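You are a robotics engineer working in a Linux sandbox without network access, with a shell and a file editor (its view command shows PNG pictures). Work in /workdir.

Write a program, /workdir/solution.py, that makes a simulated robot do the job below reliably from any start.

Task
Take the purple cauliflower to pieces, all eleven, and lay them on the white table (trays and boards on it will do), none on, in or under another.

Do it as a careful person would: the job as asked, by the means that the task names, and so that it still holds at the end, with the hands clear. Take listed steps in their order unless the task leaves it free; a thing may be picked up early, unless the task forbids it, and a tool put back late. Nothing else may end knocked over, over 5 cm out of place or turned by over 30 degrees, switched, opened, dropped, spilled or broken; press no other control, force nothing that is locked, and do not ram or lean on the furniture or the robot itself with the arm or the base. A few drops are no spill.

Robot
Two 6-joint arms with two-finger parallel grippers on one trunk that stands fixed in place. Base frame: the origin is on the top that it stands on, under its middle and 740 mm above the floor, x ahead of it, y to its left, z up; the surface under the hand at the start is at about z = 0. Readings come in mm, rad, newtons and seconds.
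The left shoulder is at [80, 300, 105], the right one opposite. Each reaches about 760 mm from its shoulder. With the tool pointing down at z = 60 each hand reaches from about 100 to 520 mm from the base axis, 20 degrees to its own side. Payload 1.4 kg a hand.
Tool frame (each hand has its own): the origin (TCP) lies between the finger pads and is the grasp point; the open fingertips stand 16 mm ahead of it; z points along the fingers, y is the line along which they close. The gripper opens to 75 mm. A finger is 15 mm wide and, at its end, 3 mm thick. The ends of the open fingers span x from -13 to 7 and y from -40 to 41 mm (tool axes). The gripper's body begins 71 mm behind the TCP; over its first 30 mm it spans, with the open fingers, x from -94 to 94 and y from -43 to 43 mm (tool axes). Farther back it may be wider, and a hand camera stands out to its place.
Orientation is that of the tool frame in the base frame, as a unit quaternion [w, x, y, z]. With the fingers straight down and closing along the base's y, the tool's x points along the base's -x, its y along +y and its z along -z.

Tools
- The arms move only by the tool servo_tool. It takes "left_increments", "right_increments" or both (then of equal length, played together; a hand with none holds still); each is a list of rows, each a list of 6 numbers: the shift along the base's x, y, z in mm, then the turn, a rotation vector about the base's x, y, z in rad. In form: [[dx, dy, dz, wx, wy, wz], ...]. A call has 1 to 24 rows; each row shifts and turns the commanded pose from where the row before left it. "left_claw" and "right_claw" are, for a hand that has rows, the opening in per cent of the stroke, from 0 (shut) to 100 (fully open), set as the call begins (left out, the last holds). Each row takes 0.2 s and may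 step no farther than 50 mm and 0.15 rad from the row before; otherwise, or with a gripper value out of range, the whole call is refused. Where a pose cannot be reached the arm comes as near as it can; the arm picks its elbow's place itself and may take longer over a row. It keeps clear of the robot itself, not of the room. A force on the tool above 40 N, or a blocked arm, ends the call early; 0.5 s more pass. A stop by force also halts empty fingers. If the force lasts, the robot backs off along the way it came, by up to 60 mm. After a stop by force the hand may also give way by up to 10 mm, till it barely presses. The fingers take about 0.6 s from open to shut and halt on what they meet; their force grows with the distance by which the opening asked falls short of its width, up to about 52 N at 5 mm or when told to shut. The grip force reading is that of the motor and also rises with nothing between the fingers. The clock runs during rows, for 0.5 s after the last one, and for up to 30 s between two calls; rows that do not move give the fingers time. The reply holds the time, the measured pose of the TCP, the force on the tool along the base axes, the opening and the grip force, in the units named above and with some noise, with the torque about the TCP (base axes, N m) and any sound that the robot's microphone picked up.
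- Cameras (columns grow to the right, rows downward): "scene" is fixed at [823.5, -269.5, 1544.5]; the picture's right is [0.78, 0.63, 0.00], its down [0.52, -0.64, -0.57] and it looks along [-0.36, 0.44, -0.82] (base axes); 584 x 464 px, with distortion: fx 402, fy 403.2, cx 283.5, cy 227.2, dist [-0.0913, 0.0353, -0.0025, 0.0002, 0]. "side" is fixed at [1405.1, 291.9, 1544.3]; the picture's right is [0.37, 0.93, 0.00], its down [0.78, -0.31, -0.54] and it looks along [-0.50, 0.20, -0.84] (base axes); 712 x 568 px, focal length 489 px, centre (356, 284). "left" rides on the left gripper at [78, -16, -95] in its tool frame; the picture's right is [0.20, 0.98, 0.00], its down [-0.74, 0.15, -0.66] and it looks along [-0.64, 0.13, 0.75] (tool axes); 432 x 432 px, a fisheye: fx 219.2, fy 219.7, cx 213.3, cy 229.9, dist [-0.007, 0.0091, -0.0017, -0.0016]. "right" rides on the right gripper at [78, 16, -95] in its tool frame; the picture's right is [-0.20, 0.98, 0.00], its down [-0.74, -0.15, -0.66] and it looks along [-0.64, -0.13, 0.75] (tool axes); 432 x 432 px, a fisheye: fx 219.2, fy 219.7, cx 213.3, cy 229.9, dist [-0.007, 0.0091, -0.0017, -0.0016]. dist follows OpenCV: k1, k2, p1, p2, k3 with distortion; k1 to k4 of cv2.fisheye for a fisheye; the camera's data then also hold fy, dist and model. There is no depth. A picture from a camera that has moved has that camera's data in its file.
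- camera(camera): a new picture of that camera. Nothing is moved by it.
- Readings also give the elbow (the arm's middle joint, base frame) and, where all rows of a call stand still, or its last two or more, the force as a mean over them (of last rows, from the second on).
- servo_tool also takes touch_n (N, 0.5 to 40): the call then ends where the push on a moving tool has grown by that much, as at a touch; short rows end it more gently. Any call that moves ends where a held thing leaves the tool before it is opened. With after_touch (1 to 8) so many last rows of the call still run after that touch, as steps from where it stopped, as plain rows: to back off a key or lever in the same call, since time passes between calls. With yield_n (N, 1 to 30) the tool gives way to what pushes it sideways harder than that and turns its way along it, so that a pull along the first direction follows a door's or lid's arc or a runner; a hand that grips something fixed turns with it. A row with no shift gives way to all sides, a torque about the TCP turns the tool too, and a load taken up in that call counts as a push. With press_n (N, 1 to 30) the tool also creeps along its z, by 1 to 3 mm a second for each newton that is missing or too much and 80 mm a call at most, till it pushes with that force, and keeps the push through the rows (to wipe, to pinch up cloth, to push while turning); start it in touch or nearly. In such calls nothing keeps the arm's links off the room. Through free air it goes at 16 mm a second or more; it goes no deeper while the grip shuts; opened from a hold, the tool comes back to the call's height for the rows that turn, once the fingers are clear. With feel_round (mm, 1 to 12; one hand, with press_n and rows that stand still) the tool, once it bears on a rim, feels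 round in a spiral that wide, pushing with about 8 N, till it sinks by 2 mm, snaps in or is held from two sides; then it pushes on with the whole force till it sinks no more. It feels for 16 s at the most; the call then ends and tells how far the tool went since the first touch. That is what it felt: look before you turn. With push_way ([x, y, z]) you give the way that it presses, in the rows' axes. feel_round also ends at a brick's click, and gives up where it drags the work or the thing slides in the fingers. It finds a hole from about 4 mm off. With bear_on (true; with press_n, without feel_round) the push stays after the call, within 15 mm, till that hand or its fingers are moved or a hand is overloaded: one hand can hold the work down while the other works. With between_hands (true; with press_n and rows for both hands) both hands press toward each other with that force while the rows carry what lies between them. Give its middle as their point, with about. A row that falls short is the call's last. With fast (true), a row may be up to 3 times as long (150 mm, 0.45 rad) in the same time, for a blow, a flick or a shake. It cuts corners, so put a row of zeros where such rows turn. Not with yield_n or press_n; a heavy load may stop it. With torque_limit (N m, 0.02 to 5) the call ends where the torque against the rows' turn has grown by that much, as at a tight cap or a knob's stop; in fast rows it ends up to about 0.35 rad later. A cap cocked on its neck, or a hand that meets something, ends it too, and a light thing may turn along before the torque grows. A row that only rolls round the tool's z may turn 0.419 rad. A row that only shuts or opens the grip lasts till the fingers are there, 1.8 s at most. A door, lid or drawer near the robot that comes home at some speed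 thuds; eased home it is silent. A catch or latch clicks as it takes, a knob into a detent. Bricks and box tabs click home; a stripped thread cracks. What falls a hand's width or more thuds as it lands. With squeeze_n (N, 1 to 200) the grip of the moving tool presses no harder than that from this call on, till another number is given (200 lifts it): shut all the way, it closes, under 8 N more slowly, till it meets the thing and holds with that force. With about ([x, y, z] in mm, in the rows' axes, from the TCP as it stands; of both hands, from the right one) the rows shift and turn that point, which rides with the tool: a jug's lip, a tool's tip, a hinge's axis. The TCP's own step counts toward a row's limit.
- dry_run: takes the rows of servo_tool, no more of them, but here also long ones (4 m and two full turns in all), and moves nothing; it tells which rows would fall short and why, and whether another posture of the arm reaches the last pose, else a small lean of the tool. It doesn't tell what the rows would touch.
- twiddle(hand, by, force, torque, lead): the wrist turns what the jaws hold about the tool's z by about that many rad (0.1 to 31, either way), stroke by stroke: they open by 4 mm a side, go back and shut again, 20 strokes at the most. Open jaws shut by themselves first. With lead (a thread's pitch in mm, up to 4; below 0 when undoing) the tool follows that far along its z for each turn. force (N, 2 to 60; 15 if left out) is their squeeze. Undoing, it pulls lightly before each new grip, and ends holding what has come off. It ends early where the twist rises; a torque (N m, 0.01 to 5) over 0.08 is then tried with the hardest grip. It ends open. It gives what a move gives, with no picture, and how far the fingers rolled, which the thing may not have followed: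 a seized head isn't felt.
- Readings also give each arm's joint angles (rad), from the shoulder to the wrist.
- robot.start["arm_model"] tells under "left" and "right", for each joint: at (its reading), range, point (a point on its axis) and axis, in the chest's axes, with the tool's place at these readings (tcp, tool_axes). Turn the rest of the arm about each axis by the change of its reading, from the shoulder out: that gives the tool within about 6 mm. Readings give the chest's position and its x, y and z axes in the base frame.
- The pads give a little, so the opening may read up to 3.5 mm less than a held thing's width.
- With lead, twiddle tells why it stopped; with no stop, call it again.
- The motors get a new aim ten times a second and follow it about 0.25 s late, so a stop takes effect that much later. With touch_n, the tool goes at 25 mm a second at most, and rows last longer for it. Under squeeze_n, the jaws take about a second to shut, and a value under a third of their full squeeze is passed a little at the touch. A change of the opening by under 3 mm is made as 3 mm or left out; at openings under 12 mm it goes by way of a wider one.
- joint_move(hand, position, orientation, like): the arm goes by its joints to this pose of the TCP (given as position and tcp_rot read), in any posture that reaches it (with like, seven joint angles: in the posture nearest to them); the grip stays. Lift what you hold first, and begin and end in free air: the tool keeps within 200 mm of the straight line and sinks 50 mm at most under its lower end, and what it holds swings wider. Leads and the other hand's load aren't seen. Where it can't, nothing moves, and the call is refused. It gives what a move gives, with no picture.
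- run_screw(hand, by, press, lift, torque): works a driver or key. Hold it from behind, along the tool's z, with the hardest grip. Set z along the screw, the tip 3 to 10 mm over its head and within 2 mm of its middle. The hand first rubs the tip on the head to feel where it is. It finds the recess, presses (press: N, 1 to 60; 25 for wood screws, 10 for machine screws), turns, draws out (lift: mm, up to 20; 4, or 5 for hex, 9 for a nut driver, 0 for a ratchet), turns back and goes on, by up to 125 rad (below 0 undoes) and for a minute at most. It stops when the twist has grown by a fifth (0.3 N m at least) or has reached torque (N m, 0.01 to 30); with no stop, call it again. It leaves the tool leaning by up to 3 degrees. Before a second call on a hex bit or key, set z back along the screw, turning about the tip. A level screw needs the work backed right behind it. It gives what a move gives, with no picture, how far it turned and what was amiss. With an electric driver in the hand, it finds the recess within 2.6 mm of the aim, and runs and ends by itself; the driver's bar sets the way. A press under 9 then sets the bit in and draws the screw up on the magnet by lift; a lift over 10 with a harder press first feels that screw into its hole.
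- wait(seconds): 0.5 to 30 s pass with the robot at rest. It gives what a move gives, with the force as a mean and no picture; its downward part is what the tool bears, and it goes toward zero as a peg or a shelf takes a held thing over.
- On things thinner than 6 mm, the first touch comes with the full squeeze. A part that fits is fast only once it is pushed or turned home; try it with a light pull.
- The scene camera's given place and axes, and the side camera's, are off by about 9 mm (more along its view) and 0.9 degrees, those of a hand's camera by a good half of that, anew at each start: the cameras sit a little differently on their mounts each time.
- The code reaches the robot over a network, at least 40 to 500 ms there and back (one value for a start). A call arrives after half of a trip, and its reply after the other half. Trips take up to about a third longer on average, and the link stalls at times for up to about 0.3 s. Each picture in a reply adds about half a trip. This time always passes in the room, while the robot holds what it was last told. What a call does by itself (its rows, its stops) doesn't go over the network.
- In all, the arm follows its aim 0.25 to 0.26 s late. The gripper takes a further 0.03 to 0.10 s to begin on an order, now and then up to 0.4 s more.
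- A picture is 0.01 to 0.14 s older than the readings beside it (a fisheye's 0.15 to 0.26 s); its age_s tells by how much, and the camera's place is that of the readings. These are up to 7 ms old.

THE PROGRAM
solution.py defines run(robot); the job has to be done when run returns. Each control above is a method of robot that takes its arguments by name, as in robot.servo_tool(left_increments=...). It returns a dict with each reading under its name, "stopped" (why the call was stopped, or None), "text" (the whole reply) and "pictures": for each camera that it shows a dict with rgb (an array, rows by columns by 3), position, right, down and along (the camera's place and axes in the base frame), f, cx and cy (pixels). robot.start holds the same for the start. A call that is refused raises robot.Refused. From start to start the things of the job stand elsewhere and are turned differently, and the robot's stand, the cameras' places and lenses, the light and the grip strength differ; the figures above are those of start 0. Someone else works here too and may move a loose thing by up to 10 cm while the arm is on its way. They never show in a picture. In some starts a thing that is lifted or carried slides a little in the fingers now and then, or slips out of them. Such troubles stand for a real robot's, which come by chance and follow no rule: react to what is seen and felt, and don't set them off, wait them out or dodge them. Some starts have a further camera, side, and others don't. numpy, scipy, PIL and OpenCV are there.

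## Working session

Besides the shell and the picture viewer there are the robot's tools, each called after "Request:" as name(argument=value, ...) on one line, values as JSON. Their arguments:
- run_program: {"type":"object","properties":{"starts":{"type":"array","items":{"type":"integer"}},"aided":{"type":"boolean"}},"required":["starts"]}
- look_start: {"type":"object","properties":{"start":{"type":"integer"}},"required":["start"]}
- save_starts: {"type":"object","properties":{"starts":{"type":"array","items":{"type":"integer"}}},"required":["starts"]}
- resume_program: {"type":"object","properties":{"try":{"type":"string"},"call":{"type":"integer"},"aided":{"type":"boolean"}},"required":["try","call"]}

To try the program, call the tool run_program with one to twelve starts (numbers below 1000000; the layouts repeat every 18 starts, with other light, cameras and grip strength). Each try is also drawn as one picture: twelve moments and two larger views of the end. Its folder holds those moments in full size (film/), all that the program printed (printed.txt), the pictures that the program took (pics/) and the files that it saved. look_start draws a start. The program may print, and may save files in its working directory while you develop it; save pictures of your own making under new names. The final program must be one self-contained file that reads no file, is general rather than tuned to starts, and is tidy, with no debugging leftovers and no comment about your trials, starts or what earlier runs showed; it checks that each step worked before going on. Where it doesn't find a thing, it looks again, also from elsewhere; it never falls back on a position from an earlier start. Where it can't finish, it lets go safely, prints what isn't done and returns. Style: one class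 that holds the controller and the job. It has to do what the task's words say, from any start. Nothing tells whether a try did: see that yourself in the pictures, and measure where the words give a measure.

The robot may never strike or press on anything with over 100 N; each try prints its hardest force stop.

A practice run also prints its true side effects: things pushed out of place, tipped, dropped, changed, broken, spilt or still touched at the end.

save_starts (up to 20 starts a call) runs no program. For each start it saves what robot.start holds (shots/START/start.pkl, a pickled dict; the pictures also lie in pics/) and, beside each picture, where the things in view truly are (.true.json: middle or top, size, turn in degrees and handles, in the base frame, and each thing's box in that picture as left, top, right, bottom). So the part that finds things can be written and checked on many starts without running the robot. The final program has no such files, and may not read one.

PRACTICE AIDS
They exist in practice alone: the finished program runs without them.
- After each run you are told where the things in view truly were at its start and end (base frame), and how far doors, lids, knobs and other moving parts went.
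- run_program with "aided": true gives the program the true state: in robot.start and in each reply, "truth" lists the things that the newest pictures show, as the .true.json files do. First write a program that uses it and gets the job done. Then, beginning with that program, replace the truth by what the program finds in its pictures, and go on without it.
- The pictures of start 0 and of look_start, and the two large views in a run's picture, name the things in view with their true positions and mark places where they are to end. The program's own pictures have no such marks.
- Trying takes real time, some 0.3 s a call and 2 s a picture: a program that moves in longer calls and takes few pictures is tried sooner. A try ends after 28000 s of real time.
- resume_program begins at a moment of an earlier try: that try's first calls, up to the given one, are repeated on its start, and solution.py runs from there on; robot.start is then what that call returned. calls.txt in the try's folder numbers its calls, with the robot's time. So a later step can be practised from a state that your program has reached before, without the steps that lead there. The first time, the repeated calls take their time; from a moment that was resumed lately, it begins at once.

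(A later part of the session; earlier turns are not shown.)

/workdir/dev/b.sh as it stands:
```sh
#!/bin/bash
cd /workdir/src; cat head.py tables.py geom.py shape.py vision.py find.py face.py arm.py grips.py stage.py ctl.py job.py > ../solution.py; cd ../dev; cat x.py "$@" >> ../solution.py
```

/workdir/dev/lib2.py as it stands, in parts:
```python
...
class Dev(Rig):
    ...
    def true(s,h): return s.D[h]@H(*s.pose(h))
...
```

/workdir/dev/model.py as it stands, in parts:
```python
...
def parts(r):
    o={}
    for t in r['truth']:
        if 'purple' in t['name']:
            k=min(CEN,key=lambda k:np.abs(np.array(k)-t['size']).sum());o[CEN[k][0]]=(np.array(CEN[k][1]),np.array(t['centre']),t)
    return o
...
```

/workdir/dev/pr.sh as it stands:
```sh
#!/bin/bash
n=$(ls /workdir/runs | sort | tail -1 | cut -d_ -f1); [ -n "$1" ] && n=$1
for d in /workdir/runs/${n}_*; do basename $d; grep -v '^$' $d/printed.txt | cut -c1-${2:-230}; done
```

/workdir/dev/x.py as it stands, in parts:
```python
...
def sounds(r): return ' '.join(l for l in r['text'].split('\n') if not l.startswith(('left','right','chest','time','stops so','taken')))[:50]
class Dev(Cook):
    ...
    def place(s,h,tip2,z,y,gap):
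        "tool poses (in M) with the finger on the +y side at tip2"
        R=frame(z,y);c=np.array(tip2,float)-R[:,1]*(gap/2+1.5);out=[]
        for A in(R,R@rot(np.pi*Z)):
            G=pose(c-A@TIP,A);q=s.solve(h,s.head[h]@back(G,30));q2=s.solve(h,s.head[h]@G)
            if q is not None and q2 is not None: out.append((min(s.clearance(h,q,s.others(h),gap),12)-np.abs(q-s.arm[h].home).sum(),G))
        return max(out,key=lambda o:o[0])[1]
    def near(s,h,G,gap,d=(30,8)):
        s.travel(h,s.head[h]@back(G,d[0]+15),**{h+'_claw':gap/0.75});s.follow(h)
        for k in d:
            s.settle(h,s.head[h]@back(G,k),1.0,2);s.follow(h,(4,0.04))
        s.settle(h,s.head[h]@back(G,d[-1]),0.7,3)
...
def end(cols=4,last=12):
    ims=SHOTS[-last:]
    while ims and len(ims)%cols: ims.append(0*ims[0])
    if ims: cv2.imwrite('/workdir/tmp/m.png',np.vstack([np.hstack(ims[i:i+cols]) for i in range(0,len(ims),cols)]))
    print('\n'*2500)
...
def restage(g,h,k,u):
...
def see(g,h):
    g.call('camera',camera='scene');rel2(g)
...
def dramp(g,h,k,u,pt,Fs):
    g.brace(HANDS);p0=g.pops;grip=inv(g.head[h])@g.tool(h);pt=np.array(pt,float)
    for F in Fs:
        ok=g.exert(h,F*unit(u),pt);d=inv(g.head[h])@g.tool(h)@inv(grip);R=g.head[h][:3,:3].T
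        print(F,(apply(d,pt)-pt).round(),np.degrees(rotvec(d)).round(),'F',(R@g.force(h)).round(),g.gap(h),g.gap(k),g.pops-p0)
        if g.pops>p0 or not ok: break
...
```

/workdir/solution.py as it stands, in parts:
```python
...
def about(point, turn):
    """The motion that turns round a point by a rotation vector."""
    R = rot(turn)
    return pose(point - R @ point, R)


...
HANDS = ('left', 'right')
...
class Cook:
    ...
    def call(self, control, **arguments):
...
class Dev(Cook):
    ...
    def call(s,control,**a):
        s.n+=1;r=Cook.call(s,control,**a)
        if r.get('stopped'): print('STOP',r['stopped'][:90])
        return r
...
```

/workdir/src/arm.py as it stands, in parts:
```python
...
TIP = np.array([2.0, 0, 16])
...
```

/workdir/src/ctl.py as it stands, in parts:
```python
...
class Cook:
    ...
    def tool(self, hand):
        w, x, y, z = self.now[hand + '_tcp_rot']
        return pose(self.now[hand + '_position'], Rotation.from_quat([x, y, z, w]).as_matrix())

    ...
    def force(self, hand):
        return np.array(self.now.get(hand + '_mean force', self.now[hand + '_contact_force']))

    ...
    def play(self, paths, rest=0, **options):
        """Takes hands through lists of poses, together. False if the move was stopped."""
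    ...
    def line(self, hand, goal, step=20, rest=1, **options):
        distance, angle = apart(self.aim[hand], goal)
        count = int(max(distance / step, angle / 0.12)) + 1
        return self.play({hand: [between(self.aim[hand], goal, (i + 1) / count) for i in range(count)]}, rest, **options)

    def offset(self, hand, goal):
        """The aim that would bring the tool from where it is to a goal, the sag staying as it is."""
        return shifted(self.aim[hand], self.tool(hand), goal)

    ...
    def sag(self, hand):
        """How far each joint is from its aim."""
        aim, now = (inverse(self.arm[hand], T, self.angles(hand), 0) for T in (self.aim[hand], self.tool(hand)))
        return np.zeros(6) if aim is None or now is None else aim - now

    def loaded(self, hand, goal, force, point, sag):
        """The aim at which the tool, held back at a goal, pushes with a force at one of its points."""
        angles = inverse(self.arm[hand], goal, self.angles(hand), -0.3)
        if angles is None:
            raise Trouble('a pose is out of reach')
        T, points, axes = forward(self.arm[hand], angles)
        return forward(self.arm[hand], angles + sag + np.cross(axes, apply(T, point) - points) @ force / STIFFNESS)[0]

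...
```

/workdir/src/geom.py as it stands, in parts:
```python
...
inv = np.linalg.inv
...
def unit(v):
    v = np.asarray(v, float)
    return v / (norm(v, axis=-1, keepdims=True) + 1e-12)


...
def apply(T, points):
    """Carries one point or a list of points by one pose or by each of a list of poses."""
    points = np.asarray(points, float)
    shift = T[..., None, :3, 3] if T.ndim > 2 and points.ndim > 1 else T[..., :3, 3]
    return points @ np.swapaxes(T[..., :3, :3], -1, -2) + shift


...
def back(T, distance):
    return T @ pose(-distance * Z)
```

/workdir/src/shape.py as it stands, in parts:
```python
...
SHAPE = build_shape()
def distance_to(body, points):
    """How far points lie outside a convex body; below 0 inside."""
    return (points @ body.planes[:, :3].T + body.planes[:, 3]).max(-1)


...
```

```bash
cd /workdir/runs; for r in 086 087 090 094 095 096 097; do bash ../dev/pr.sh $r 150 | grep -v '    see' | tail -24; done
```

```text
086_start0
B cost 36.0 fault 3.0 seam 1 gap 58 [256. -63. 189.] z [-0.02, 0.45, -0.89] y [0.03, -0.89, -0.45]
depth 33 tips [97.9  2.3 34.2] [100.4 -16.3  20.6] z [-0.02, 0.59, -0.81] g20.2/2 F [ 5. -3.  7.]  
took tips [108.1 -13.1  19.7] [108.4 -15.8  18.3] z [-0.01, 0.46, -0.89] g0.0/26 F [-1. -2.  1.] a0.57 
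   F 14 [35. 29. 55.] 2 1 0.0 36.6 0
     
in tips [ 20.1 -16.6 -13.3] [ 20.2 -16.4  47.7] z [-0.25, -0.97, 0.0] g58.0/0 F [-0.  1.  0.]  
shut tips [ 17.6 -17.1  -0.4] [ 17.8 -17.1  39.4] z [-0.25, -0.97, 0.0] g36.8/44 F [0. 1. 0.] a0.52 
w tips [  8.3 -15.7  70.3] [-14.9 -16.   64.3] z [0.24, 0.28, -0.93] g20.9/23 F [-1. -1. -2.] a0.64 
   F 14 [-1. -1.  6.] 13 11 20.9 36.8 0
   F 22 [ 18.  72. 134.] 5 4 20.9 36.8 1
hold tips [ 17.2 -17.5  -0.2] [ 17.2 -18.2  39.6] z [-0.24, -0.97, -0.02] g36.8/44 F [0. 0. 4.] a0.52 heard: pop
STOP stopped in row 9 (left hand): the force on the tool changed by as much as was asked; the c
lay [498. 263.] low -4 gap 20.9 F [0. 0. 2.]
KEEP c0_offG call 135
B cost 9.1 fault 2.0 seam -1 gap 50 [402. -10. 236.] z [-0.72, 0.23, -0.66] y [-0.68, -0.05, 0.73]
press tips [ 74.  -12.2  35.9] [ 37.2 -14.7  75.1] z [-0.72, 0.23, -0.66] g50.8/0 F [ 3. -2.  2.] a0.54 
shut tips [ 69.4 -12.2  37.6] [ 45.5 -13.7  63.1] z [-0.72, 0.23, -0.66] g32.0/5 F [ 2. -2.  2.] a0.51 
wig tips [ 65.8 -10.5  37.3] [ 42.1 -12.2  62.7] z [-0.71, 0.28, -0.64] g31.7/4 F [ 8. -5.  7.] a0.48 
took tips [ 67.5 -13.1  41.8] [ 47.  -15.   64.5] z [-0.73, 0.26, -0.64] g27.6/23 F [ 1. -1. -0.] a0.43 
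   F 14 [ 5. -2.  5.] 13 13 27.6 36.8 0
   F 22 [ 6. -4.  8.] 21 21 27.6 36.8 0
   F 26 [ 7. -5. 10.] 24 24 27.6 36.8 0
   F 29 [ 7. -7. 12.] 27 27 27.6 36.8 0
   F 32 [ 8. -8. 16.] 29 29 27.6 36.6 0
   F 35 [182.  35. 187.] 2 1 27.6 36.6 1
hold tips [ 17.2 -17.5  -0.1] [ 17.2 -18.2  39.5] z [-0.24, -0.97, -0.02] g36.6/42 F [ 1. -0.  1.] a0.37 heard: pop
lay [287. 245.] low -2 gap 27.6 F [0. 1. 1.]
     
KEEP c0_offB call 174
090_start0
A cost 7.4 fault 0.3 seam 0 gap 54 [442.  60. 117.] z [-0.9, 0.34, -0.28] y [-0.22, 0.19, 0.96]
took tips [57.9 -6.2 -1.6] [51.5 -1.1 27.2] z [-0.9, 0.34, -0.26] g26.9/24 F [ 1. -2.  1.] a0.68 
KEEP c0_preA call 193
[np.float64(0.48490545311346234), np.float64(0.26966836170671293)]
[ 0.2  1.  -0. ] [-0.2  0.1  1. ]
   side+y 15 [ 3. 12. -1.] [ 4. -2. -2.] M [0.19, -0.0, 0.26] 26.2 36.6 0
   side+y 20 [ 4. 15. -1.] [ 5. -2. -2.] M [0.21, -0.07, 0.19] 26.2 36.6 0
STOP stopped in row 1 (left hand): the arm was blocked (arm near the other arm); the commanded 
   side+y 24 [ 3.  9. -2.] [ 4. -1. -1.] M [0.12, -0.03, -0.05] 26.0 36.6 0
m1 1 0 [-20.   4.  -5.] [0.19, -0.12, -0.06] 26.0 36.6
m1 -1 0 [-20.   3.  -6.] [0.44, 0.45, -0.15] 26.0 36.6
m2 1 0 [-21.   4.  -6.] [0.34, 0.14, -0.21] 26.0 36.6
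m2 -1 0 [-20.   2.  -5.] [0.32, 0.18, -0.09] 26.0 36.6
tw 1 0 [-20.   2.  -5.] [-0.11, 0.17, -0.24] 26.0 36.6
tw -1 0 [-20.   3.  -5.] [0.6, 0.2, -0.04] 26.0 36.6
094_start0
C cost 7.4 fault 2.4 seam 0 gap 61 [305. -14. 219.] z [-0.83, 0.54, -0.13] y [0.01, -0.22, -0.98]
took tips [ 55.2 -25.4  35. ] [ 54.4 -32.    0.2] z [-0.84, 0.54, -0.08] g32.4/23 F [ 1. -1. -0.] a0.52 
   F 22 [83.  2. 48.] 6 7 32.0 36.6 0
hold tips [ 16.3 -17.   -0.9] [ 17.8 -18.6  38.6] z [-0.23, -0.97, -0.03] g36.6/42 F [ 5. -4.  1.] a0.56 
STOP stopped in row 8 (left hand): the force on the tool changed by as much as was asked; the c
lay [254. 137.] low -3 gap 31.7 F [0. 0. 1.]
     
KEEP c0_offC call 203
E cost 5.0 fault 0.6 seam 0 gap 61 [291.  22. 214.] z [-0.31, 0.63, -0.72] y [-0.83, 0.19, 0.52]
took tips [ 38.9 -38.1  29.5] [ 11.1 -31.2  46.6] z [-0.3, 0.6, -0.74] g30.4/25 F [ 1. -1.  1.] a0.58 
   F 35 [ 89. -21.  93.] 2 3 30.4 36.6 1
hold tips [ 17.2 -15.3  -0.5] [ 19.1 -17.3  39. ] z [-0.23, -0.97, -0.04] g36.6/42 F [ 2. -1.  2.] a0.38 heard: pop
lay [508. 140.] low 8 gap 30.4 F [ 0. -0.  2.]
     K[1, 0, 1]
KEEP c0_offE call 233
F cost 3.6 fault 0.7 seam 0 gap 60 [260. -45. 175.] z [-0.32, 0.92, -0.25] y [-0.38, -0.36, -0.85]
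took tips [ 38.1 -49.4  24.3] [ 24.1 -62.5  -6.6] z [-0.32, 0.92, -0.25] g33.4/24 F [ 1. -1.  1.] a0.42 
   F 41 [ 4. -6.  3.] 31 30 33.4 36.6 0
     
095_start0
F cost 3.8 fault 1.0 seam 0 gap 62 [274. -23. 151.] z [-0.58, 0.8, -0.15] y [-0.35, -0.41, -0.84]
took tips [ 27.9 -47.5  26.5] [ 15.5 -61.9  -3.4] z [-0.58, 0.8, -0.15] g32.4/22 F [ 0. -1. -1.] a0.40 
KEEP c0_preF call 249
10 0 6.2 6.8 stretch 2.6 [-1.  6. -2.] [0.0, -0.03, 0.02] 32.4 36.6
20 0 13.9 14.5 stretch 4.1 [-2. 13. -4.] [-0.04, -0.04, -0.02] 32.4 36.6
30 0 22.7 22.7 stretch 6.1 [-2. 22. -5.] [-0.09, -0.11, -0.0] 32.4 36.6
40 0 29.2 29.1 stretch 10.0 [-3. 28. -7.] [-0.18, -0.14, -0.03] 32.2 36.3
30 0 22.6 22.6 stretch 8.4 [-3. 22. -5.] [-0.07, -0.14, -0.1] 32.2 36.3
20 0 14.7 14.8 stretch 6.7 [-2. 14. -3.] [-0.05, -0.09, -0.08] 32.0 36.3
10 0 6.7 7.0 stretch 5.0 [-1.  7. -1.] [-0.01, -0.1, -0.05] 32.0 36.3
0 0 -1.3 -0.4 stretch 2.4 [ 1. -1.  0.] [0.0, -0.12, 0.04] 32.0 36.3
20 0 14.0 14.2 stretch 7.0 [-1. 14. -3.] [-0.04, -0.15, -0.04] 32.2 36.3
30 0 21.9 22.6 stretch 8.7 [-2. 21. -5.] [-0.06, -0.14, -0.05] 32.2 36.3
40 0 29.6 29.5 stretch 10.0 [-3. 29. -7.] [-0.05, -0.18, -0.07] 32.2 36.3
44 0 27.3 27.0 stretch 22.3 [-4. 27. -5.] [-0.02, -0.19, -0.09] 29.4 33.4
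47 0 29.0 29.5 stretch 22.9 [-4. 28. -6.] [0.02, -0.16, -0.11] 29.4 33.4
50 0 30.8 30.0 stretch 23.7 [-4. 30. -6.] [0.02, -0.22, -0.15] 29.4 33.1
53 0 29.6 29.2 stretch 27.8 [-4. 29. -5.] [0.06, -0.23, -0.2] 29.2 33.1
   mx+ 0.9 [-0.  1.  0.] [-1. -0.  0.] M [0.13, -0.01, -0.04] 32.4 36.6 0
   mx+ 1.3 [ 0.  2. -1.] [-1. -1. -0.] M [0.26, -0.0, -0.12] 32.2 36.6 0
   mx+ 1.7 [ 1.  1. -1.] [-3. -2. -1.] M [0.32, -0.09, -0.2] 32.2 36.6 0
   mx- 0.5 [-1. -0.  2.] [2. 0. 0.] M [-0.16, -0.07, 0.11] 32.0 36.6 0
   mx- 0.9 [-1. -0.  3.] [2. 0. 1.] M [-0.2, -0.08, 0.19] 31.7 36.6 0
   mx- 1.3 [-2. -0.  4.] [4. 0. 1.] M [-0.12, -0.15, 0.15] 31.7 36.6 0
   mx- 1.7 [-2. -0.  5.] [ 6. -0.  0.] M [-0.12, -0.14, 0.15] 31.5 36.6 0
   tw+ 0.5 [ 0. -1. -1.] [-0. -2. -0.] M [0.18, 0.13, -0.13] 30.8 36.6 0
   tw+ 0.9 [ 0. -1. -1.] [-1. -5.  0.] M [0.11, 0.3, -0.18] 30.6 36.6 0
   tw+ 1.3 [ 1. -2. -2.] [-0. -9.  1.] M [0.03, 0.43, -0.16] 30.1 36.6 0
   tw+ 1.7 [ 1. -3. -1.] [  0. -11.   2.] M [0.15, 0.6, -0.31] 30.1 36.6 0
   tw- 0.5 [-1.  0. -0.] [-1.  4. -0.] M [0.28, -0.78, 0.23] 30.1 36.6 0
   tw- 0.9 [-1.  0.  1.] [-1.  7. -1.] M [0.41, -0.93, 0.16] 30.6 36.6 0
   tw- 1.3 [-2.  1.  1.] [-2. 10. -2.] M [0.38, -1.13, 0.26] 30.6 36.6 0
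   tw- 1.7 [-4.  1.  3.] [-3. 15. -3.] M [0.42, -1.24, 0.41] 31.1 36.6 0
   my+ 0.5 [ 1.  1. -1.] [-1. -3. -1.] M [0.02, 0.01, 0.19] 30.6 36.3 0
   my+ 0.9 [ 3.  0. -2.] [-3. -6. -4.] M [-0.01, 0.03, 0.29] 30.4 36.6 0
   my+ 1.3 [ 4. -1. -3.] [-5. -8. -6.] M [0.04, 0.02, 0.26] 30.1 36.3 0
   my+ 1.7 [ 6. -2. -4.] [ -7. -11.  -9.] M [-0.02, 0.03, 0.35] 29.9 36.3 0
   my- 0.5 [-3. -0.  2.] [3. 2. 3.] M [0.05, -0.26, -0.17] 29.9 36.3 0
   my- 0.9 [-4.  0.  3.] [4. 4. 6.] M [0.02, -0.27, -0.21] 29.9 36.3 0
   my- 1.3 [-6.  0.  4.] [6. 5. 8.] M [0.06, -0.28, -0.23] 29.9 36.3 0
   my- 1.7 [-6. -0.  6.] [ 8.  6. 10.] M [-0.01, -0.29, -0.22] 29.9 36.3 0
     
097_start0
[-0.9 -0.1  0.4] [-0.4 -0.3 -0.9]
   mx+ 0.3 [-0. -1. -6.] [-11.  -8.   5.] F [ 1. -0. -3.] M [0.99, -0.13, -0.17] 31.1 36.3 0
   mx+ 0.5 [ 4. -5. -3.] [-22.  -8.  11.] F [ 2. -4. -1.] M [0.71, -0.06, -0.09] 31.3 35.2 0
   mx+ 0.7 [ 8. -7.  1.] [-32.  -8.  17.] F [ 3. -5.  0.] M [0.85, -0.02, -0.16] 31.3 33.1 0
   mx+ 0.9 [10. -6.  3.] [-39. -11.  21.] F [ 3. -5.  2.] M [1.38, -0.08, -0.33] 31.3 33.8 0
   mx- 0.3 [-4.  1.  5.] [ 6. -1. -7.] F [ 0. -0.  6.] M [-1.19, -0.28, 0.27] 29.7 33.1 0
   mx- 0.5 [-5.  2.  5.] [ 7. -1. -8.] F [-1. -0.  5.] M [-1.18, -0.31, 0.26] 29.7 33.1 0
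   mx- 0.7 [-5.  1.  6.] [ 7. -1. -8.] F [-1.  2.  7.] M [-1.31, -0.32, 0.28] 29.7 33.4 0
   mx- 0.9 [-5.  1.  6.] [ 7. -1. -8.] F [-1.  3.  5.] M [-1.06, -0.29, 0.21] 29.7 33.4 0
STOP stopped in row 5 (right hand): the held thing left the tool; the commanded pose is now the
   tw+ 0.3 [-9. -6. -5.] [  3. -12.   4.] F [-1. -1. -1.] M [0.06, 0.05, -0.01] 29.2 0.0 0
   tw+ 0.5 [-10. -10.  -9.] [  5. -23.   8.] F [-1. -1. -2.] M [0.1, 0.05, 0.01] 29.2 0.0 0
   tw+ 0.7 [ -8.  -9. -12.] [  8. -34.  11.] F [-0. -1. -2.] M [0.1, -0.0, 0.06] 29.2 0.0 0
   tw+ 0.9 [ -8.  -9. -13.] [ 10. -45.  14.] F [-0. -1. -2.] M [0.1, -0.0, 0.11] 29.2 0.0 0
   my+ 0.3 [-2.  1. -0.] [ -6.  -2. -15.] F [-1.  0. -0.] M [-0.02, 0.04, 0.05] 29.2 0.0 0
   my+ 0.5 [-1. -2. -3.] [-10.  -6. -25.] F [-1. -0. -1.] M [0.05, -0.01, 0.07] 29.2 0.0 0
   my+ 0.7 [-6. -6. -7.] [-12. -10. -28.] F [-2. -1. -1.] M [0.1, -0.04, 0.09] 29.2 0.0 0
   my+ 0.9 [-4. -6. -8.] [-14. -13. -33.] F [ 0. -2. -2.] M [0.1, -0.08, 0.15] 29.2 0.0 0
     K[1, 0, 2]
```

```bash
cd /workdir/runs/067_start0; ls film; python3 -c "
import cv2,numpy as np
a=[cv2.imread('pics/%s_left.png'%n) for n in ('130','134','138')]
f=cv2.imread('film/11_161s.png');print(f.shape)
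cv2.imwrite('/workdir/tmp/m.png',np.hstack(a+[cv2.resize(f,(int(432*f.shape[1]/f.shape[0]),432))]))
"; tail -22 calls.txt | tr '\n' ';'
```

```text
00_89s.png
01_95s.png
02_100s.png
03_106s.png
04_112s.png
05_119s.png
06_119s.png
07_127s.png
08_135s.png
09_142s.png
10_156s.png
11_161s.png
(400, 640, 3)
91 122.5 s servo_tool;92 123.6 s servo_tool;93 123.7 s camera;94 127.3 s servo_tool;95 127.5 s camera;96 131.4 s servo_tool;97 131.4 s camera;98 134.8 s servo_tool;99 134.8 s camera;100 138.1 s servo_tool;101 138.2 s camera;102 140.1 s servo_tool;103 142.0 s servo_tool;104 142.1 s camera;105 143.8 s servo_tool;106 145.5 s servo_tool;107 147.1 s servo_tool;108 147.1 s camera;109 155.5 s servo_tool;110 156.9 s servo_tool;111 159.7 s servo_tool;112 161.1 s servo_tool;
```

View /workdir/tmp/m.png

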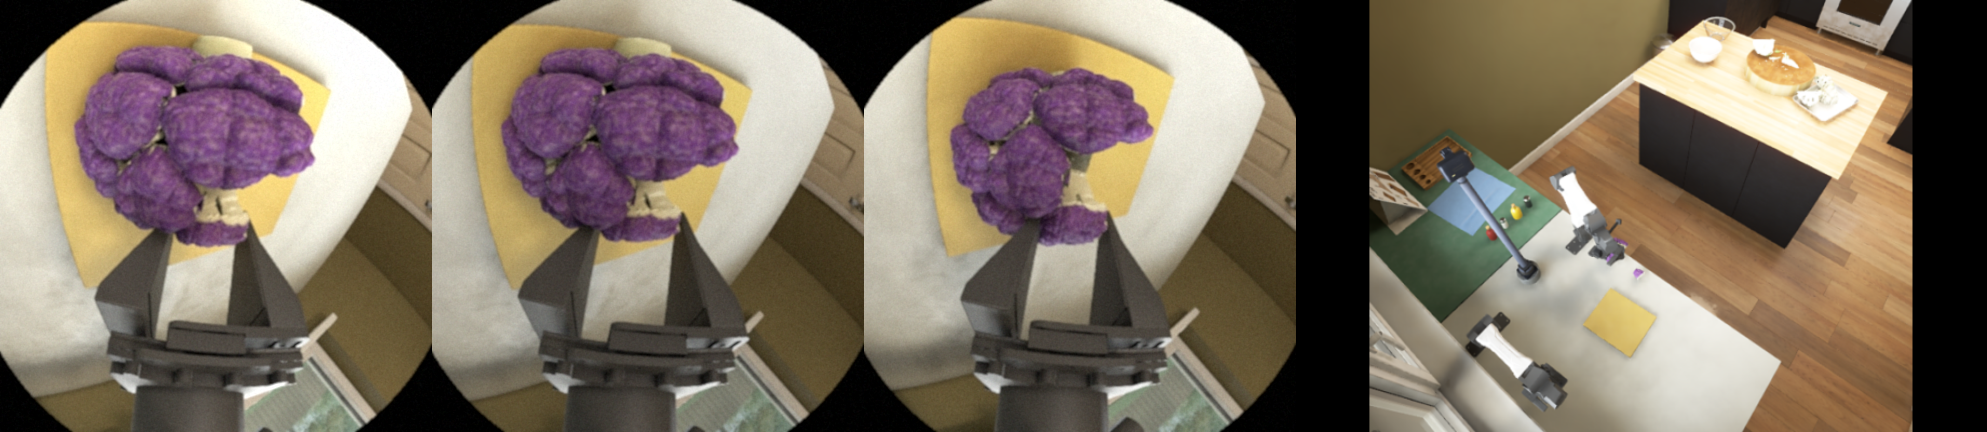

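```bash
cd /workdir/runs; for r in 100 101 102 103 104 105 106 107; do bash ../dev/pr.sh $r 130 | grep -v '    see' | tail -14; done; cat ../dev/f13.py
```

```text
took tips [67.9  0.   5.8] [ 65.1 -28.4   5.9] z [-0.89, 0.08, -0.46] g25.5/25 F [ 1. -0.  2.] a0.47 
KEEP c0_loneA call 252
8 [ 5. -1. -0.] [-0. -1.  0.] F [-5.  1.  0.] 25.5 36.6 0
14 [ 8. -2.  1.] [-1. -1.  0.] F [-11.   2.  -1.] 25.5 36.6 0
18 [ 9. -2.  1.] [-1. -1.  1.] F [-15.   3.  -2.] 25.5 36.6 0
21 [10. -2.  2.] [-1. -1.  1.] F [-16.   3.  -3.] 25.3 36.6 0
24 [12. -2.  2.] [-1. -1.  1.] F [-20.   4.  -3.] 25.3 36.6 0
27 [13. -3.  2.] [-1. -2.  1.] F [-22.   5.  -4.] 25.3 36.6 0
30 [14. -3.  3.] [-1. -2.  1.] F [-24.   5.  -5.] 25.3 36.6 0
33 [16. -3.  4.] [-1. -2.  1.] F [-28.   7.  -5.] 25.3 36.6 0
36 [17. -3.  4.] [-0. -2.  1.] F [-31.   7.  -6.] 24.8 36.6 0
STOP stopped in row 4 (right hand): the arm was blocked; the commanded pose is now the measured
39 [9. 2. 2.] [ 1. -2.  1.] F [-32.   9.  -6.] 24.8 36.6 0
     
101_start0
   my+ 0.1 [1. 2. 2.] [ 0.  2. -0.] F [-23.   7.  -3.] M [-0.29, -0.24, -0.03] 25.3 36.6 0
   my+ 0.18 [1. 2. 4.] [ 1.  5. -0.] F [-25.   7.  -3.] M [-0.43, -0.28, 0.0] 24.8 36.6 0
   my+ 0.26 [2. 3. 7.] [1. 8. 0.] F [-25.   7.  -2.] M [-0.47, -0.41, -0.06] 24.8 36.6 0
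   my- 0.1 [ 1.  0. -4.] [-0. -4.  1.] F [-21.   5.  -5.] M [0.15, 0.34, 0.04] 25.1 36.6 0
   my- 0.18 [ 2. -0. -5.] [-1. -7.  1.] F [-21.   4.  -7.] M [0.13, 0.38, 0.06] 24.8 36.3 0
   my- 0.26 [ 4.  0. -8.] [ -1. -11.   0.] F [-20.   4.  -8.] M [0.06, 0.49, -0.01] 24.8 36.3 0
   mz+ 0.1 [0. 0. 2.] [ 1.  1. -2.] F [-25.  12.  -5.] M [-0.4, -0.34, 0.56] 25.1 36.3 0
   mz+ 0.18 [-0. -0.  4.] [ 1.  3. -6.] F [-26.  12.  -4.] M [-0.38, -0.32, 0.5] 25.1 36.3 0
   mz+ 0.26 [-1. -1.  5.] [ 2.  4. -9.] F [-26.  13.  -4.] M [-0.48, -0.39, 0.56] 25.1 36.3 0
   mz- 0.1 [ 1.  1. -0.] [-0. -1.  5.] F [-21.   2.  -5.] M [-0.1, 0.14, -0.25] 25.1 36.3 0
   mz- 0.18 [ 2.  2. -0.] [-1. -1.  9.] F [-20.   0.  -6.] M [0.03, 0.22, -0.28] 25.1 36.3 0
   mz- 0.26 [ 2.  3. -1.] [-2. -2. 14.] F [-20.  -1.  -6.] M [0.07, 0.27, -0.22] 25.1 36.3 0
     K[1, 0, 1]
0 [ 8. 20. -4.] [ 3. -4. -2.] F [1. 4. 3.] 25.3 36.8 0
15 [13. 23.  2.] [ 3. -2. -1.] F [-9. -3. -6.] 25.3 36.8 0
24 [15. 26.  6.] [ 4. -2. -0.] F [-14.  -6. -10.] 25.5 36.8 0
29 [15. 26.  7.] [ 3. -1. -0.] F [-14.  -7. -10.] 25.3 36.8 0
0 [ 6. 19. -5.] [ 2. -3. -0.] F [6. 0. 6.] 25.3 36.6 0
15 [ 9. 13.  1.] [ 1. -1.  1.] F [-3. 10. -1.] 25.3 36.6 0
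24 [13.  1.  7.] [-3. -0.  3.] F [-6. 12. -6.] 25.3 36.6 0
29 [15. -4. 10.] [-3. -0.  4.] F [-9. 15. -8.] 25.5 36.6 0
0 [ 7.  5. -1.] [-2. -0.  2.] F [ 5. -1.  6.] 25.3 36.6 0
15 [14. -1. -6.] [-3. -2.  3.] F [-2.  7. 13.] 25.3 36.6 0
24 [17. -5. -9.] [-3. -3.  3.] F [-8. 11. 18.] 25.3 36.6 0
STOP stopped in row 4 (left hand): the arm was blocked; the commanded pose is now the measured 
29 [14.  1. -2.] [-3. -3.  3.] F [-12.  14.  20.] 25.3 36.6 0
     J[-1, -1, -1]
103_start0
lag 0.482697995525142
-> 0.47331913247804014 [ 41.1  -2.3 -31.7] [-3.9 -4.   3.1]
lag [np.float64(0.4692053930261568), np.float64(0.2699988356695472)]
15 [ 6. -2.  2.] [-1. -1.  1.] F [-13.  -0.  -2.] 22.5 36.6 0
28 [11. -4.  3.] [-0. -2.  2.] F [-23.   3.  -4.] 21.9 36.6 0
33 [12. -4.  4.] [-0. -3.  2.] F [-28.   5.  -5.] 21.9 36.6 0
36 [14. -4.  4.] [-0. -3.  2.] F [-30.   6.  -5.] 21.9 36.6 0
39 [15. -4.  5.] [-0. -4.  2.] F [-33.   6.  -6.] 21.9 36.3 0
STOP stopped in row 4 (right hand): the arm was blocked; the commanded pose is now the measured
42 [7. 0. 2.] [ 1. -3.  2.] F [-35.   8.  -6.] 21.6 36.3 0
     
104_start0
15 [ 0. -3.  2.] [1. 0. 0.] F [-1. 10. -4.] 28.5 36.6 0
30 [ 0. -5.  4.] [0. 1. 0.] F [-2. 22. -6.] 28.5 36.6 0
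36 [ 0. -7.  5.] [0. 1. 0.] F [-3. 25. -7.] 28.5 36.6 0
40 [ 0. -7.  5.] [ 0.  0. -0.] F [-4. 29. -8.] 28.5 36.3 0
43 [ 1. -8.  5.] [ 0.  0. -0.] F [-4. 31. -8.] 28.5 36.3 0
46 [ 0. -8.  6.] [ 0.  0. -0.] F [-4. 33. -9.] 28.5 36.3 0
49 [ 1. -9.  7.] [ 0.  0. -0.] F [-4. 35. -9.] 28.3 36.3 0
STOP stopped in row 3 (left hand): the force on the tool passed its limit at 41 N (the readings
52 [ 0. -4.  4.] [-1. -1. -1.] F [-0.  5. -1.] 28.3 36.1 0
     
105_start0
J cost 21.9 fault 15.5 seam 0 gap 62 [353.   8. 312.] z [0.62, 0.76, 0.19] y [-0.14, -0.13, 0.98]
took tips [-23.2 -36.1   1.3] [-30.3 -38.3  31.9] z [0.61, 0.77, 0.2] g28.5/23 F [-1. -0. -1.] a0.49 
KEEP c0_preJ call 253
hard tips [-23.  -36.1   1.5] [-30.1 -38.   29.7] z [0.61, 0.77, 0.2] g26.2/30 F [-1. -1. -2.] a0.42 
8 [-3. -4.  1.] [-0. -1. -1.] F [ 4.  3. -6.] 25.1 36.6 0
14 [-4. -5.  3.] [-0. -1. -2.] F [ 6.  5. -6.] 24.6 36.6 0
18 [-6. -6.  3.] [-1. -1. -2.] F [ 8.  8. -7.] 24.6 36.6 0
STOP stopped in row 4 (left hand): the held thing left the tool; the commanded pose is now the 
22 [-83.  -9.  95.] [ -9.  -9. -17.] F [ 1. -0. -1.] 0.0 36.3 0
     
106_start0
6 [ 1. -1. -4.] [ 0. -1.  0.] F [ 1. -0.  6.] M [-0.29, -0.06, 0.09] [0.29, 0.02, -0.17] 32.4 36.6 41.3 0
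10 [ 2. -2. -5.] [ 0. -1.  0.] F [1. 2. 8.] M [-0.32, -0.11, 0.11] [0.38, 0.06, -0.11] 32.7 36.6 42.5 0
13 [ 2. -2. -7.] [ 0. -1.  0.] F [ 1.  3. 12.] M [-0.48, -0.17, 0.11] [0.58, 0.07, -0.24] 32.7 36.6 41.6 0
16 [ 2. -3. -9.] [ 0. -2.  0.] F [ 1.  3. 14.] M [-0.5, -0.2, 0.08] [0.52, 0.1, -0.19] 32.7 36.6 41.3 0
19 [  2.  -4. -10.] [ 1. -2.  1.] F [ 1.  4. 16.] M [-0.62, -0.19, 0.13] [0.66, 0.07, -0.31] 32.9 36.6 41.9 0
22 [  3.  -4. -12.] [ 1. -3.  1.] F [ 1.  3. 19.] M [-0.76, -0.27, 0.13] [0.76, 0.13, -0.28] 32.9 36.6 42.2 0
25 [  3.  -4. -13.] [ 1. -3.  1.] F [ 2.  4. 22.] M [-0.62, -0.34, 0.1] [0.68, 0.17, -0.15] 32.9 36.6 42.5 0
28 [  3.  -6. -18.] [ 2. -4.  1.] F [ 2.  4. 24.] M [-0.7, -0.38, 0.11] [0.73, 0.15, -0.21] 32.9 36.8 42.3 0
31 [  3.  -7. -20.] [ 2. -4.  1.] F [ 2.  6. 26.] M [-0.87, -0.41, 0.16] [0.8, 0.22, -0.25] 32.9 36.8 43.6 0
STOP stopped in row 4 (right hand): the arm was blocked; the commanded pose is now the measured
34 [ 2. -2. -8.] [ 2. -3.  1.] F [ 2.  7. 29.] M [-1.08, -0.38, 0.16] [-0.73, 0.08, 0.01] 32.0 37.0 44.4 0
     
107_start0
(10, 70, 0) [ 2. -2. -5.] [-0. -0.  0.] lat 9 ax -1 M 0.34 0.33 32.7 23.3 36.6 41.3 0
(22, 70, 0) [  4.  -4. -12.] [ 0. -1.  1.] lat 19 ax -2 M 0.68 0.73 32.9 26.0 36.6 41.6 0
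(22, 85, 0) [  4.  -4. -11.] [ 1. -1.  1.] lat 20 ax -2 M 0.87 0.82 32.9 25.3 36.6 42.0 0
(22, 100, 0) [  3.  -4. -11.] [ 2. -1.  1.] lat 20 ax -1 M 0.95 0.82 32.9 25.5 36.8 41.9 0
(22, 115, 0) [  3.  -4. -12.] [ 3. -1.  1.] lat 20 ax -1 M 1.01 0.93 32.9 24.6 36.8 42.7 0
(22, 130, 0) [  3.  -4. -11.] [ 3. -2.  1.] lat 19 ax 1 M 0.98 0.83 32.7 24.7 36.8 43.5 0
(22, 145, 0) [  3.  -4. -11.] [ 5. -2.  1.] lat 19 ax 3 M 0.95 0.86 32.7 24.6 36.8 43.3 0
(22, 160, 0) [  3.  -4. -10.] [ 6. -2.  1.] lat 18 ax 4 M 0.94 0.86 32.7 24.0 36.8 43.3 0
(22, 180, 0) [ 3. -5. -9.] [ 7. -2.  2.] lat 18 ax 7 M 0.98 0.88 32.4 23.4 36.8 42.8 0
(22, 200, 0) [ 1. -5. -8.] [ 8. -2.  2.] lat 18 ax 8 M 0.97 0.89 32.4 23.0 36.8 43.2 0
     
def run(robot):
    g=Dev(robot,'c0_preF');h,k='left','right';VERB[0]=0
    g.jaws(k,0,4,squeeze_n=200)
    lever(g,h,k,'F',-Z,[(F,84,F*.6) for F in(8,16,20,23,26,29,32,35,38)])
    see(g,h)
    end()
```

```bash
cd /workdir; cat > dev/f14.py <<'E'
KNUCKLES=np.array([[x,y,z] for x in(-90,90) for y in(-45,45) for z in(-70,-100)]+[[0,0,-200.]])
def run(robot):
    g=Dev(robot,'c0_preE');h,k='left','right';VERB[0]=0
    restage(g,h,k,Z)
    dramp(g,h,k,Z,[22,-28,40],(14,22,26,29,32,34,36,38,40,42))
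    see(g,h)
    end()
E
grep -n KNUCKLES dev/*.py | head -3; bash dev/b.sh f14.py
```

```text
dev/f14.py:1:KNUCKLES=np.array([[x,y,z] for x in(-90,90) for y in(-45,45) for z in(-70,-100)]+[[0,0,-200.]])
dev/x.py:160:        o.append(np.abs(s).max()+max(0,.15-m)+max(0,100-apply(T,KNUCKLES)[:,2].min())/100)
```

Request:
resume_program(try="099_start0", call=222, aided=true)

```text
start 0: the program ran to its end; ended at 357 s after 12 calls; force stops 0; side effects: cf core is still touched; floret p5 is still touched; picture: runs/109_start0/film.png
truly, at the start (base frame, mm): white table top [468.0, -45.0, 0.0], turned 0.0 degrees; purple cauliflower middle [436.0, 103.0, 31.0], turned 4.0 degrees; purple floret middle [498.0, 108.0, 30.0], turned 4.0 degrees; purple floret middle [487.0, 105.0, 55.0], turned 4.0 degrees; purple floret middle [488.0, 82.0, 33.0], turned 4.0 degrees; purple floret middle [461.0, 104.0, 71.0], turned 4.0 degrees; purple floret middle [467.0, 81.0, 56.0], turned 4.0 degrees; purple floret middle [464.0, 65.0, 32.0], turned 4.0 degrees; purple floret middle [435.0, 95.0, 67.0], turned 4.0 degrees; purple floret middle [438.0, 69.0, 38.0], turned 4.0 degrees; purple floret middle [417.0, 98.0, 55.0], turned 4.0 degrees; purple floret middle [419.0, 80.0, 35.0], turned 4.0 degrees; yellow parts board middle [458.0, 87.0, 6.0], turned -176.0 degrees
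truly, at the end (base frame, mm): white table top [468.0, -45.0, 0.0], turned 0.0 degrees; purple cauliflower middle [317.0, -41.0, 226.0], turned 131.0 degrees; purple floret middle [307.0, -31.0, 286.0], turned 131.0 degrees; purple floret middle [302.0, 254.0, 14.0], turned 66.0 degrees; purple floret middle [261.0, 135.0, 26.0], turned 134.0 degrees; purple floret middle [387.0, 297.0, 27.0], turned -97.0 degrees; purple floret middle [333.0, -8.0, 252.0], turned 131.0 degrees; purple floret middle [308.0, 2.0, 242.0], turned 131.0 degrees; purple floret middle [511.0, 262.0, 26.0], turned -98.0 degrees; purple floret middle [318.0, -7.0, 219.0], turned 131.0 degrees; purple floret middle [342.0, -37.0, 208.0], turned 131.0 degrees; purple floret middle [319.0, -22.0, 203.0], turned 131.0 degrees; yellow parts board middle [458.0, 87.0, 6.0], turned -176.0 degrees
```

```bash
cd /workdir; bash dev/pr.sh
```

```text
109_start0
lag 0.598481009364093
-> 0.44600360001118877 [24.5 35.  14.7] [-12.6 -37.3  21.5]
lag [np.float64(0.42793524229573676), np.float64(0.4530540128598615)]
14 [-4.  1.  6.] [ 0.  1. -1.] F [ -0.  -2. -15.] 32.0 36.6 0
22 [-5.  1. 11.] [ 0.  2. -1.] F [ -0.  -0. -22.] 32.0 36.6 0
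26 [-5.  3. 14.] [-0.  3. -2.] F [ -0.  -2. -26.] 32.2 36.6 0
29 [-5.  4. 18.] [ 0.  4. -4.] F [ -0.  -3. -29.] 32.2 36.3 0
32 [-6.  4. 19.] [ 0.  4. -4.] F [ -1.  -3. -29.] 32.2 36.3 0
34 [-6.  5. 21.] [ 0.  5. -5.] F [ -2.  -3. -32.] 32.2 36.1 0
36 [-7.  5. 22.] [ 1.  5. -6.] F [ -2.  -3. -32.] 32.4 36.1 0
38 [-6.  5. 23.] [ 1.  6. -6.] F [ -2.  -2. -34.] 32.4 36.1 0
40 [-7.  5. 24.] [ 1.  6. -6.] F [ -3.  -4. -36.] 32.2 36.1 0
42 [-7.  5. 24.] [ 1.  6. -6.] F [ -2.  -2. -35.] 32.0 36.1 0
     
```

```bash
cd /workdir; python3 -c "
import json,glob
f=sorted(glob.glob('shots/0/pics/*scene*.true.json')+glob.glob('shots/0/*scene*.true.json'))[0]
d=json.load(open(f));d=d if isinstance(d,list) else d.get('things',d)
for t in d: print({k:v for k,v in t.items() if k!='box'})
" | cut -c1-220; grep -c . runs/085_start0/calls.txt; for r in 023 045 046; do bash dev/pr.sh $r 170 | grep -v '    see' | tail -9; done
```

```text
{'name': 'white table', 'top': [468.0, -45.0, 0.0], 'size': [1193.0, 780.0], 'yaw': 0.0}
{'name': 'purple cauliflower', 'centre': [436.0, 103.0, 31.0], 'size': [92.0, 39.0, 39.0], 'yaw': 4.0, 'tilt': 0, 'foot_top_z': [12.0, 51.0]}
{'name': 'purple floret', 'centre': [498.0, 108.0, 30.0], 'size': [46.0, 38.0, 35.0], 'yaw': 4.0, 'tilt': 0, 'foot_top_z': [12.0, 47.0]}
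{'name': 'purple floret', 'centre': [487.0, 105.0, 55.0], 'size': [48.0, 42.0, 50.0], 'yaw': 4.0, 'tilt': 0, 'foot_top_z': [30.0, 80.0]}
{'name': 'purple floret', 'centre': [488.0, 82.0, 33.0], 'size': [48.0, 50.0, 42.0], 'yaw': 4.0, 'tilt': 0, 'foot_top_z': [12.0, 55.0]}
{'name': 'purple floret', 'centre': [461.0, 104.0, 71.0], 'size': [45.0, 40.0, 56.0], 'yaw': 4.0, 'tilt': 0, 'foot_top_z': [43.0, 99.0]}
{'name': 'purple floret', 'centre': [467.0, 81.0, 56.0], 'size': [47.0, 52.0, 52.0], 'yaw': 4.0, 'tilt': 0, 'foot_top_z': [30.0, 82.0]}
{'name': 'purple floret', 'centre': [464.0, 65.0, 32.0], 'size': [42.0, 56.0, 40.0], 'yaw': 4.0, 'tilt': 0, 'foot_top_z': [12.0, 52.0]}
{'name': 'purple floret', 'centre': [435.0, 95.0, 67.0], 'size': [33.0, 53.0, 57.0], 'yaw': 4.0, 'tilt': 0, 'foot_top_z': [39.0, 96.0]}
{'name': 'purple floret', 'centre': [438.0, 69.0, 38.0], 'size': [33.0, 54.0, 52.0], 'yaw': 4.0, 'tilt': 0, 'foot_top_z': [12.0, 64.0]}
{'name': 'purple floret', 'centre': [417.0, 98.0, 55.0], 'size': [31.0, 44.0, 49.0], 'yaw': 4.0, 'tilt': 0, 'foot_top_z': [30.0, 79.0]}
{'name': 'purple floret', 'centre': [419.0, 80.0, 35.0], 'size': [31.0, 50.0, 45.0], 'yaw': 4.0, 'tilt': 0, 'foot_top_z': [12.0, 57.0]}
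{'name': 'yellow parts board', 'centre': [458.0, 87.0, 6.0], 'size': [240.0, 200.0, 12.0], 'yaw': -176.0, 'tilt': 0, 'foot_top_z': [0.0, 12.0]}
193
 left t 83.1 inM [ 61. -21.  48.] z [-0.65, 0.19, -0.74] y [0.75, -0.02, -0.67] F [ 0.9 -0.3  0.3] M [0.02, -0.03, -0.05] gap 7.2 gf 0.1
KEEP /workdir/dev/s2_pry.pkl after call 28
open 13 | l p[ 60.7 -21.1  47.6] F[ 1. -0.  0.] M[0.04, -0.01, 0.0] g13.2/0 | r p[-50.   -9.3  16.7] F[-0.  0.  0.] M[-0.12, 0.02, 0.01] g21.2/41 
open 17 | l p[ 59.3 -21.4  48.3] F[ 1. -0. -0.] M[0.04, 0.0, -0.05] g17.2/0 | r p[-50.   -9.3  16.8] F[-0.  0.  0.] M[-0.1, -0.04, -0.04] g21.2/41 
open 21 | l p[ 58.1 -22.1  49.2] F[ 1.  0. -0.] M[-0.03, 0.04, 0.01] g21.2/0 | r p[-50.   -9.4  16.8] F[-1. -0. -0.] M[-0.09, -0.06, -0.04] g21.2/41 
open 25 | l p[ 57.5 -21.9  49.9] F[ 1. -0.  0.] M[0.03, -0.02, 0.06] g24.4/0 | r p[-50.   -9.4  16.8] F[-1. -0. -0.] M[-0.09, -0.0, -0.05] g21.2/41 
open 29 | l p[ 57.8 -22.2  49.4] F[-0.  0. -1.] M[-0.0, -0.09, 0.02] g25.0/0 | r p[-50.5 -10.3  16.4] F[ 1. -0.  0.] M[-0.14, 0.07, -0.12] g21.2/41 
open 33 | l p[ 55.5 -22.6  51.8] F[ 1.  0. -0.] M[-0.03, -0.01, 0.03] g33.0/0 | r p[-50.3 -10.3  16.5] F[ 0.  0. -0.] M[-0.05, -0.02, -0.03] g21.2/40 heard: pop
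   core [  1. -20.  18.] 119.0 1 10 odd: [([113, -243, 14], 179.0, 47), ([36, 76, 14], 102.0, 112)]
045_start2
contact 35.2 37.36 [ 58.9 -16.8  46.5] 69.53142658344463
cmd 36.2 gap 35.6 ex 0.6 0.1 [ 58.7 -15.4  45.9] r 68.7 push 6 []
cmd 36.7 gap 33.6 ex 3.1 0.1 [ 56.6 -15.2  45.2] r 66.7 push 5 []
cmd 37.2 gap 33.6 ex 3.6 0.1 [ 56.2 -14.8  45. ] r 66.2 push 9 []
cmd 37.7 gap 34.0 ex 3.7 0.0 [ 56.1 -14.6  44.8] r 66.0 push 10 []
cmd 38.2 gap 34.0 ex 4.2 0.0 [ 55.8 -14.1  44.7] r 65.6 push 10 []
cmd 38.7 gap 38.8 ex -0.1 0.2 [ 50.  -13.1  46.5] r 62.8 push 8 ['heard: pop']
   core [ -2. -19.  18.] 121.0 0 10 odd: [([113, -243, 14], 179.0, 47), ([19, -13, 64], 119.0, 17)]
cmd 14.0 gap 11.6 ex 2.4 0.0 [ 39.3 -14.6  29.5] r 44.1 push 18 []
cmd 14.5 gap 11.6 ex 2.9 0.2 [ 38.8 -14.7  29.4] r 43.7 push 19 []
cmd 15.0 gap 11.8 ex 3.2 0.1 [ 38.5 -14.8  29.4] r 43.5 push 18 []
cmd 15.5 gap 12.0 ex 3.5 0.1 [ 38.4 -14.8  29.7] r 43.7 push 19 []
cmd 17.0 gap 13.2 ex 3.8 0.1 [ 35.6 -14.7  27.1] r 40.0 push 25 []
cmd 19.0 gap 14.0 ex 5.0 0.2 [ 32.5 -15.1  26.3] r 37.7 push 27 []
STOP stopped in row 1 (left hand): the force on the tool passed its limit a
cmd 23.0 gap 16.4 ex 6.6 0.1 [ 26.  -13.9  31.5] r 38.0 push 37 ['heard: pop', 'stops so far: 1, the hardest at 45 N', 'stopped in row 1 (left hand): the force on the too
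   core [-16. -19.  18.] 116.0 0 10 odd: [([113, -243, 14], 179.0, 47), ([10, -45, 44], 112.0, 2)]
```

```bash
cd /workdir; cat >> dev/x.py <<'E'
KNUCKLES=np.array([[x,y,z] for x in(-90,90) for y in(-45,45) for z in(-70,-100)]+[[0,0,-200.]])
def top_at(parts,x,y):
    p=np.c_[np.full(200,x),np.full(200,y),np.linspace(100,0,200)]
    return p[np.argmax(np.min([distance_to(SHAPE.bodies[n],p) for n in parts],0)<0)]
def poke(g,h,p,z,Fs,gap=0,way=None):
    "push closed fingers on p (in M) along z"
    G=g.place(h,np.array(p,float)+unit(np.cross(z,X))*0,z,Y,gap);g.near(h,G,gap,(25,10));sag=g.sag(h);T=g.head[h]@G;p0=g.pops;R=g.head[h][:3,:3].copy()
    g.line(h,g.offset(h,T),4)
    for F in Fs:
        ok=g.play({h:[g.loaded(h,g.tool(h) if F>Fs[0] else T,R@unit(z if way is None else way)*F,TIP,sag)]},2)
        print(F,apply(inv(g.head[h])@g.tool(h),TIP).round(),(R.T@g.force(h)).round(),g.pops-p0,sounds(g.now))
        if not ok: break
    see(g,h);g.line(h,back(T,25))
E
cat > dev/f14.py <<'E'
def run(robot):
    g=Dev(robot,'c0');h,k='left','right';VERB[0]=0
    poke(g,h,top_at(g.parts,27,-40),[0,0.2,-1],(5,12,18,22,26,30,34,37,40))
    see(g,h)
    end()
E
bash dev/b.sh f14.py
```

```text
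(no output)
```

Request:
resume_program(try="059_start0", call=32, aided=true)

```text
start 0: the program ran to its end; ended at 78 s after 24 calls; force stops 0; side effects: none; picture: runs/110_start0/film.png
truly, at the start (base frame, mm): white table top [468.0, -45.0, 0.0], turned 0.0 degrees; purple cauliflower middle [436.0, 103.0, 31.0], turned 4.0 degrees; purple floret middle [498.0, 108.0, 30.0], turned 4.0 degrees; purple floret middle [487.0, 105.0, 55.0], turned 4.0 degrees; purple floret middle [488.0, 82.0, 33.0], turned 4.0 degrees; purple floret middle [461.0, 104.0, 71.0], turned 4.0 degrees; purple floret middle [467.0, 81.0, 56.0], turned 4.0 degrees; purple floret middle [464.0, 65.0, 32.0], turned 4.0 degrees; purple floret middle [435.0, 95.0, 67.0], turned 4.0 degrees; purple floret middle [438.0, 69.0, 38.0], turned 4.0 degrees; purple floret middle [417.0, 98.0, 55.0], turned 4.0 degrees; purple floret middle [419.0, 80.0, 35.0], turned 4.0 degrees; yellow parts board middle [458.0, 87.0, 6.0], turned -176.0 degrees
truly, at the end (base frame, mm): white table top [468.0, -45.0, 0.0], turned 0.0 degrees; purple cauliflower middle [452.0, 111.0, 31.0], turned -104.0 degrees; purple floret middle [437.0, 51.0, 30.0], turned -104.0 degrees; purple floret middle [438.0, 62.0, 55.0], turned -104.0 degrees; purple floret middle [416.0, 68.0, 33.0], turned -104.0 degrees; purple floret middle [445.0, 87.0, 71.0], turned -104.0 degrees; purple floret middle [421.0, 89.0, 56.0], turned -104.0 degrees; purple floret middle [407.0, 97.0, 32.0], turned -104.0 degrees; purple floret middle [445.0, 115.0, 67.0], turned -104.0 degrees; purple floret middle [419.0, 120.0, 38.0], turned -104.0 degrees; purple floret middle [453.0, 131.0,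 55.0], turned -104.0 degrees; purple floret middle [435.0, 135.0, 35.0], turned -104.0 degrees; yellow parts board middle [459.0, 87.0, 6.0], turned -176.0 degrees
```

```bash
cd /workdir; bash dev/pr.sh
```

```text
110_start0
5 [ 27. -42.  70.] [ 0. -0.  2.] 0 
12 [ 28. -43.  69.] [ 1. -1.  9.] 0 
18 [ 28. -43.  67.] [ 1. -2. 16.] 0 
22 [ 28. -43.  67.] [ 1. -3. 20.] 0 
26 [ 29. -43.  66.] [ 0. -4. 23.] 0 
30 [ 28. -44.  61.] [ 0. -4. 26.] 0 
34 [ 28. -44.  59.] [-0. -5. 31.] 0 
37 [ 28. -43.  59.] [-0. -7. 32.] 0 
40 [ 29. -43.  58.] [-1. -7. 35.] 0 
     
     
```

```bash
cd /workdir; tail -3 runs/085_start0/calls.txt; tail -16 runs/085_start0/solution.py; cat > dev/f14.py <<'E'
def run(robot):
    g=Dev(robot,'c0_nearH');h,k='left','right';VERB[0]=0
    for a in HANDS: g.aim[a]=g.tool(a)
    old=pickle.load(open('/workdir/dev/c0_nearH.pkl','rb'));o=Dev.__new__(Dev);o.now=old['now']
    H=g.tool(k)@inv(o.tool(k))@old['head'][k];g.head={a:H.copy() for a in HANDS}
    print('down in M',(H[:3,:3].T@-Z).round(2).tolist(),g.parts)
    g.parts=g.parts.replace('H','')
    see(g,k)
    for i in range(3):
        u=g.head[k][:3,:3]@unit(SHAPE.axis['F']-0.5*Z);w=np.cross(u,-Z);a=np.arccos(-u[2])
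        g.line(k,about(g.tool(k)[:3,3],unit(w)*min(a,.45))@g.aim[k]);print('down in M',(g.head[k][:3,:3].T@-Z).round(2).tolist());see(g,k)
    for i in range(2):
        g.call('servo_tool',right_increments=[[0,0,-40,0,0,0],[0,0,40,0,0,0]]*3,fast=True);see(g,k)
    end()
E
bash dev/b.sh f14.py
```

```text
191 263.6 s camera
192 264.0 s camera
193 264.1 s camera
        a,b=np.average(N,0,w),np.average(P,0,w);R=Rotation.align_vectors(P-b,N-a,w)[0].as_matrix();d=(P-b)@R-(N-a);w=w0/(1+(norm(d,axis=1)/1.0)**2)
    d=d@rot(np.radians(4)*Z)
    print('    ',' '.join('%s%s'%(k,v.round().astype(int).tolist()) for k,v,x in zip(NOM,d,t) if k in g.parts and norm(v)>1.2))
def run(robot):
    g=Dev(robot,'c0_offG');h,k='left','right';name='H';VERB[0]=0
    obstacles = cKDTree(apply(inv(g.head[k]) @ g.tool(k), hand_points(g.gap(k), g.nominal[k][:3, 3])))
    grips=grips_on(name,g.parts,obstacles,g.random)
    cost,T,hold,grip=g.plan_pull(name,h,k,[inv(g.head[k])@g.tool(k)],grips)
    g.travel(k,T@hold);g.settle(k,T@hold,3,2);g.approach(h,grip.pose,grip.gap);g.keep('c0_nearH')
    g.line(h,g.offset(h,g.head[h]@grip.pose),4);g.settle(h,g.head[h]@grip.pose,1.5,1);g.st('in',h);see(g,h)
    for F in(5,10,15,20,26):
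        g.jaws(h,0,7,squeeze_n=F);g.st('sq%d'%F,h);see(g,h)
    g.brace(HANDS)
    for F in(14,22,30,38):
        g.exert(h,F*SHAPE.axis[name],HEART);g.st('F%d'%F,h);see(g,h)
    end(4,12)
```

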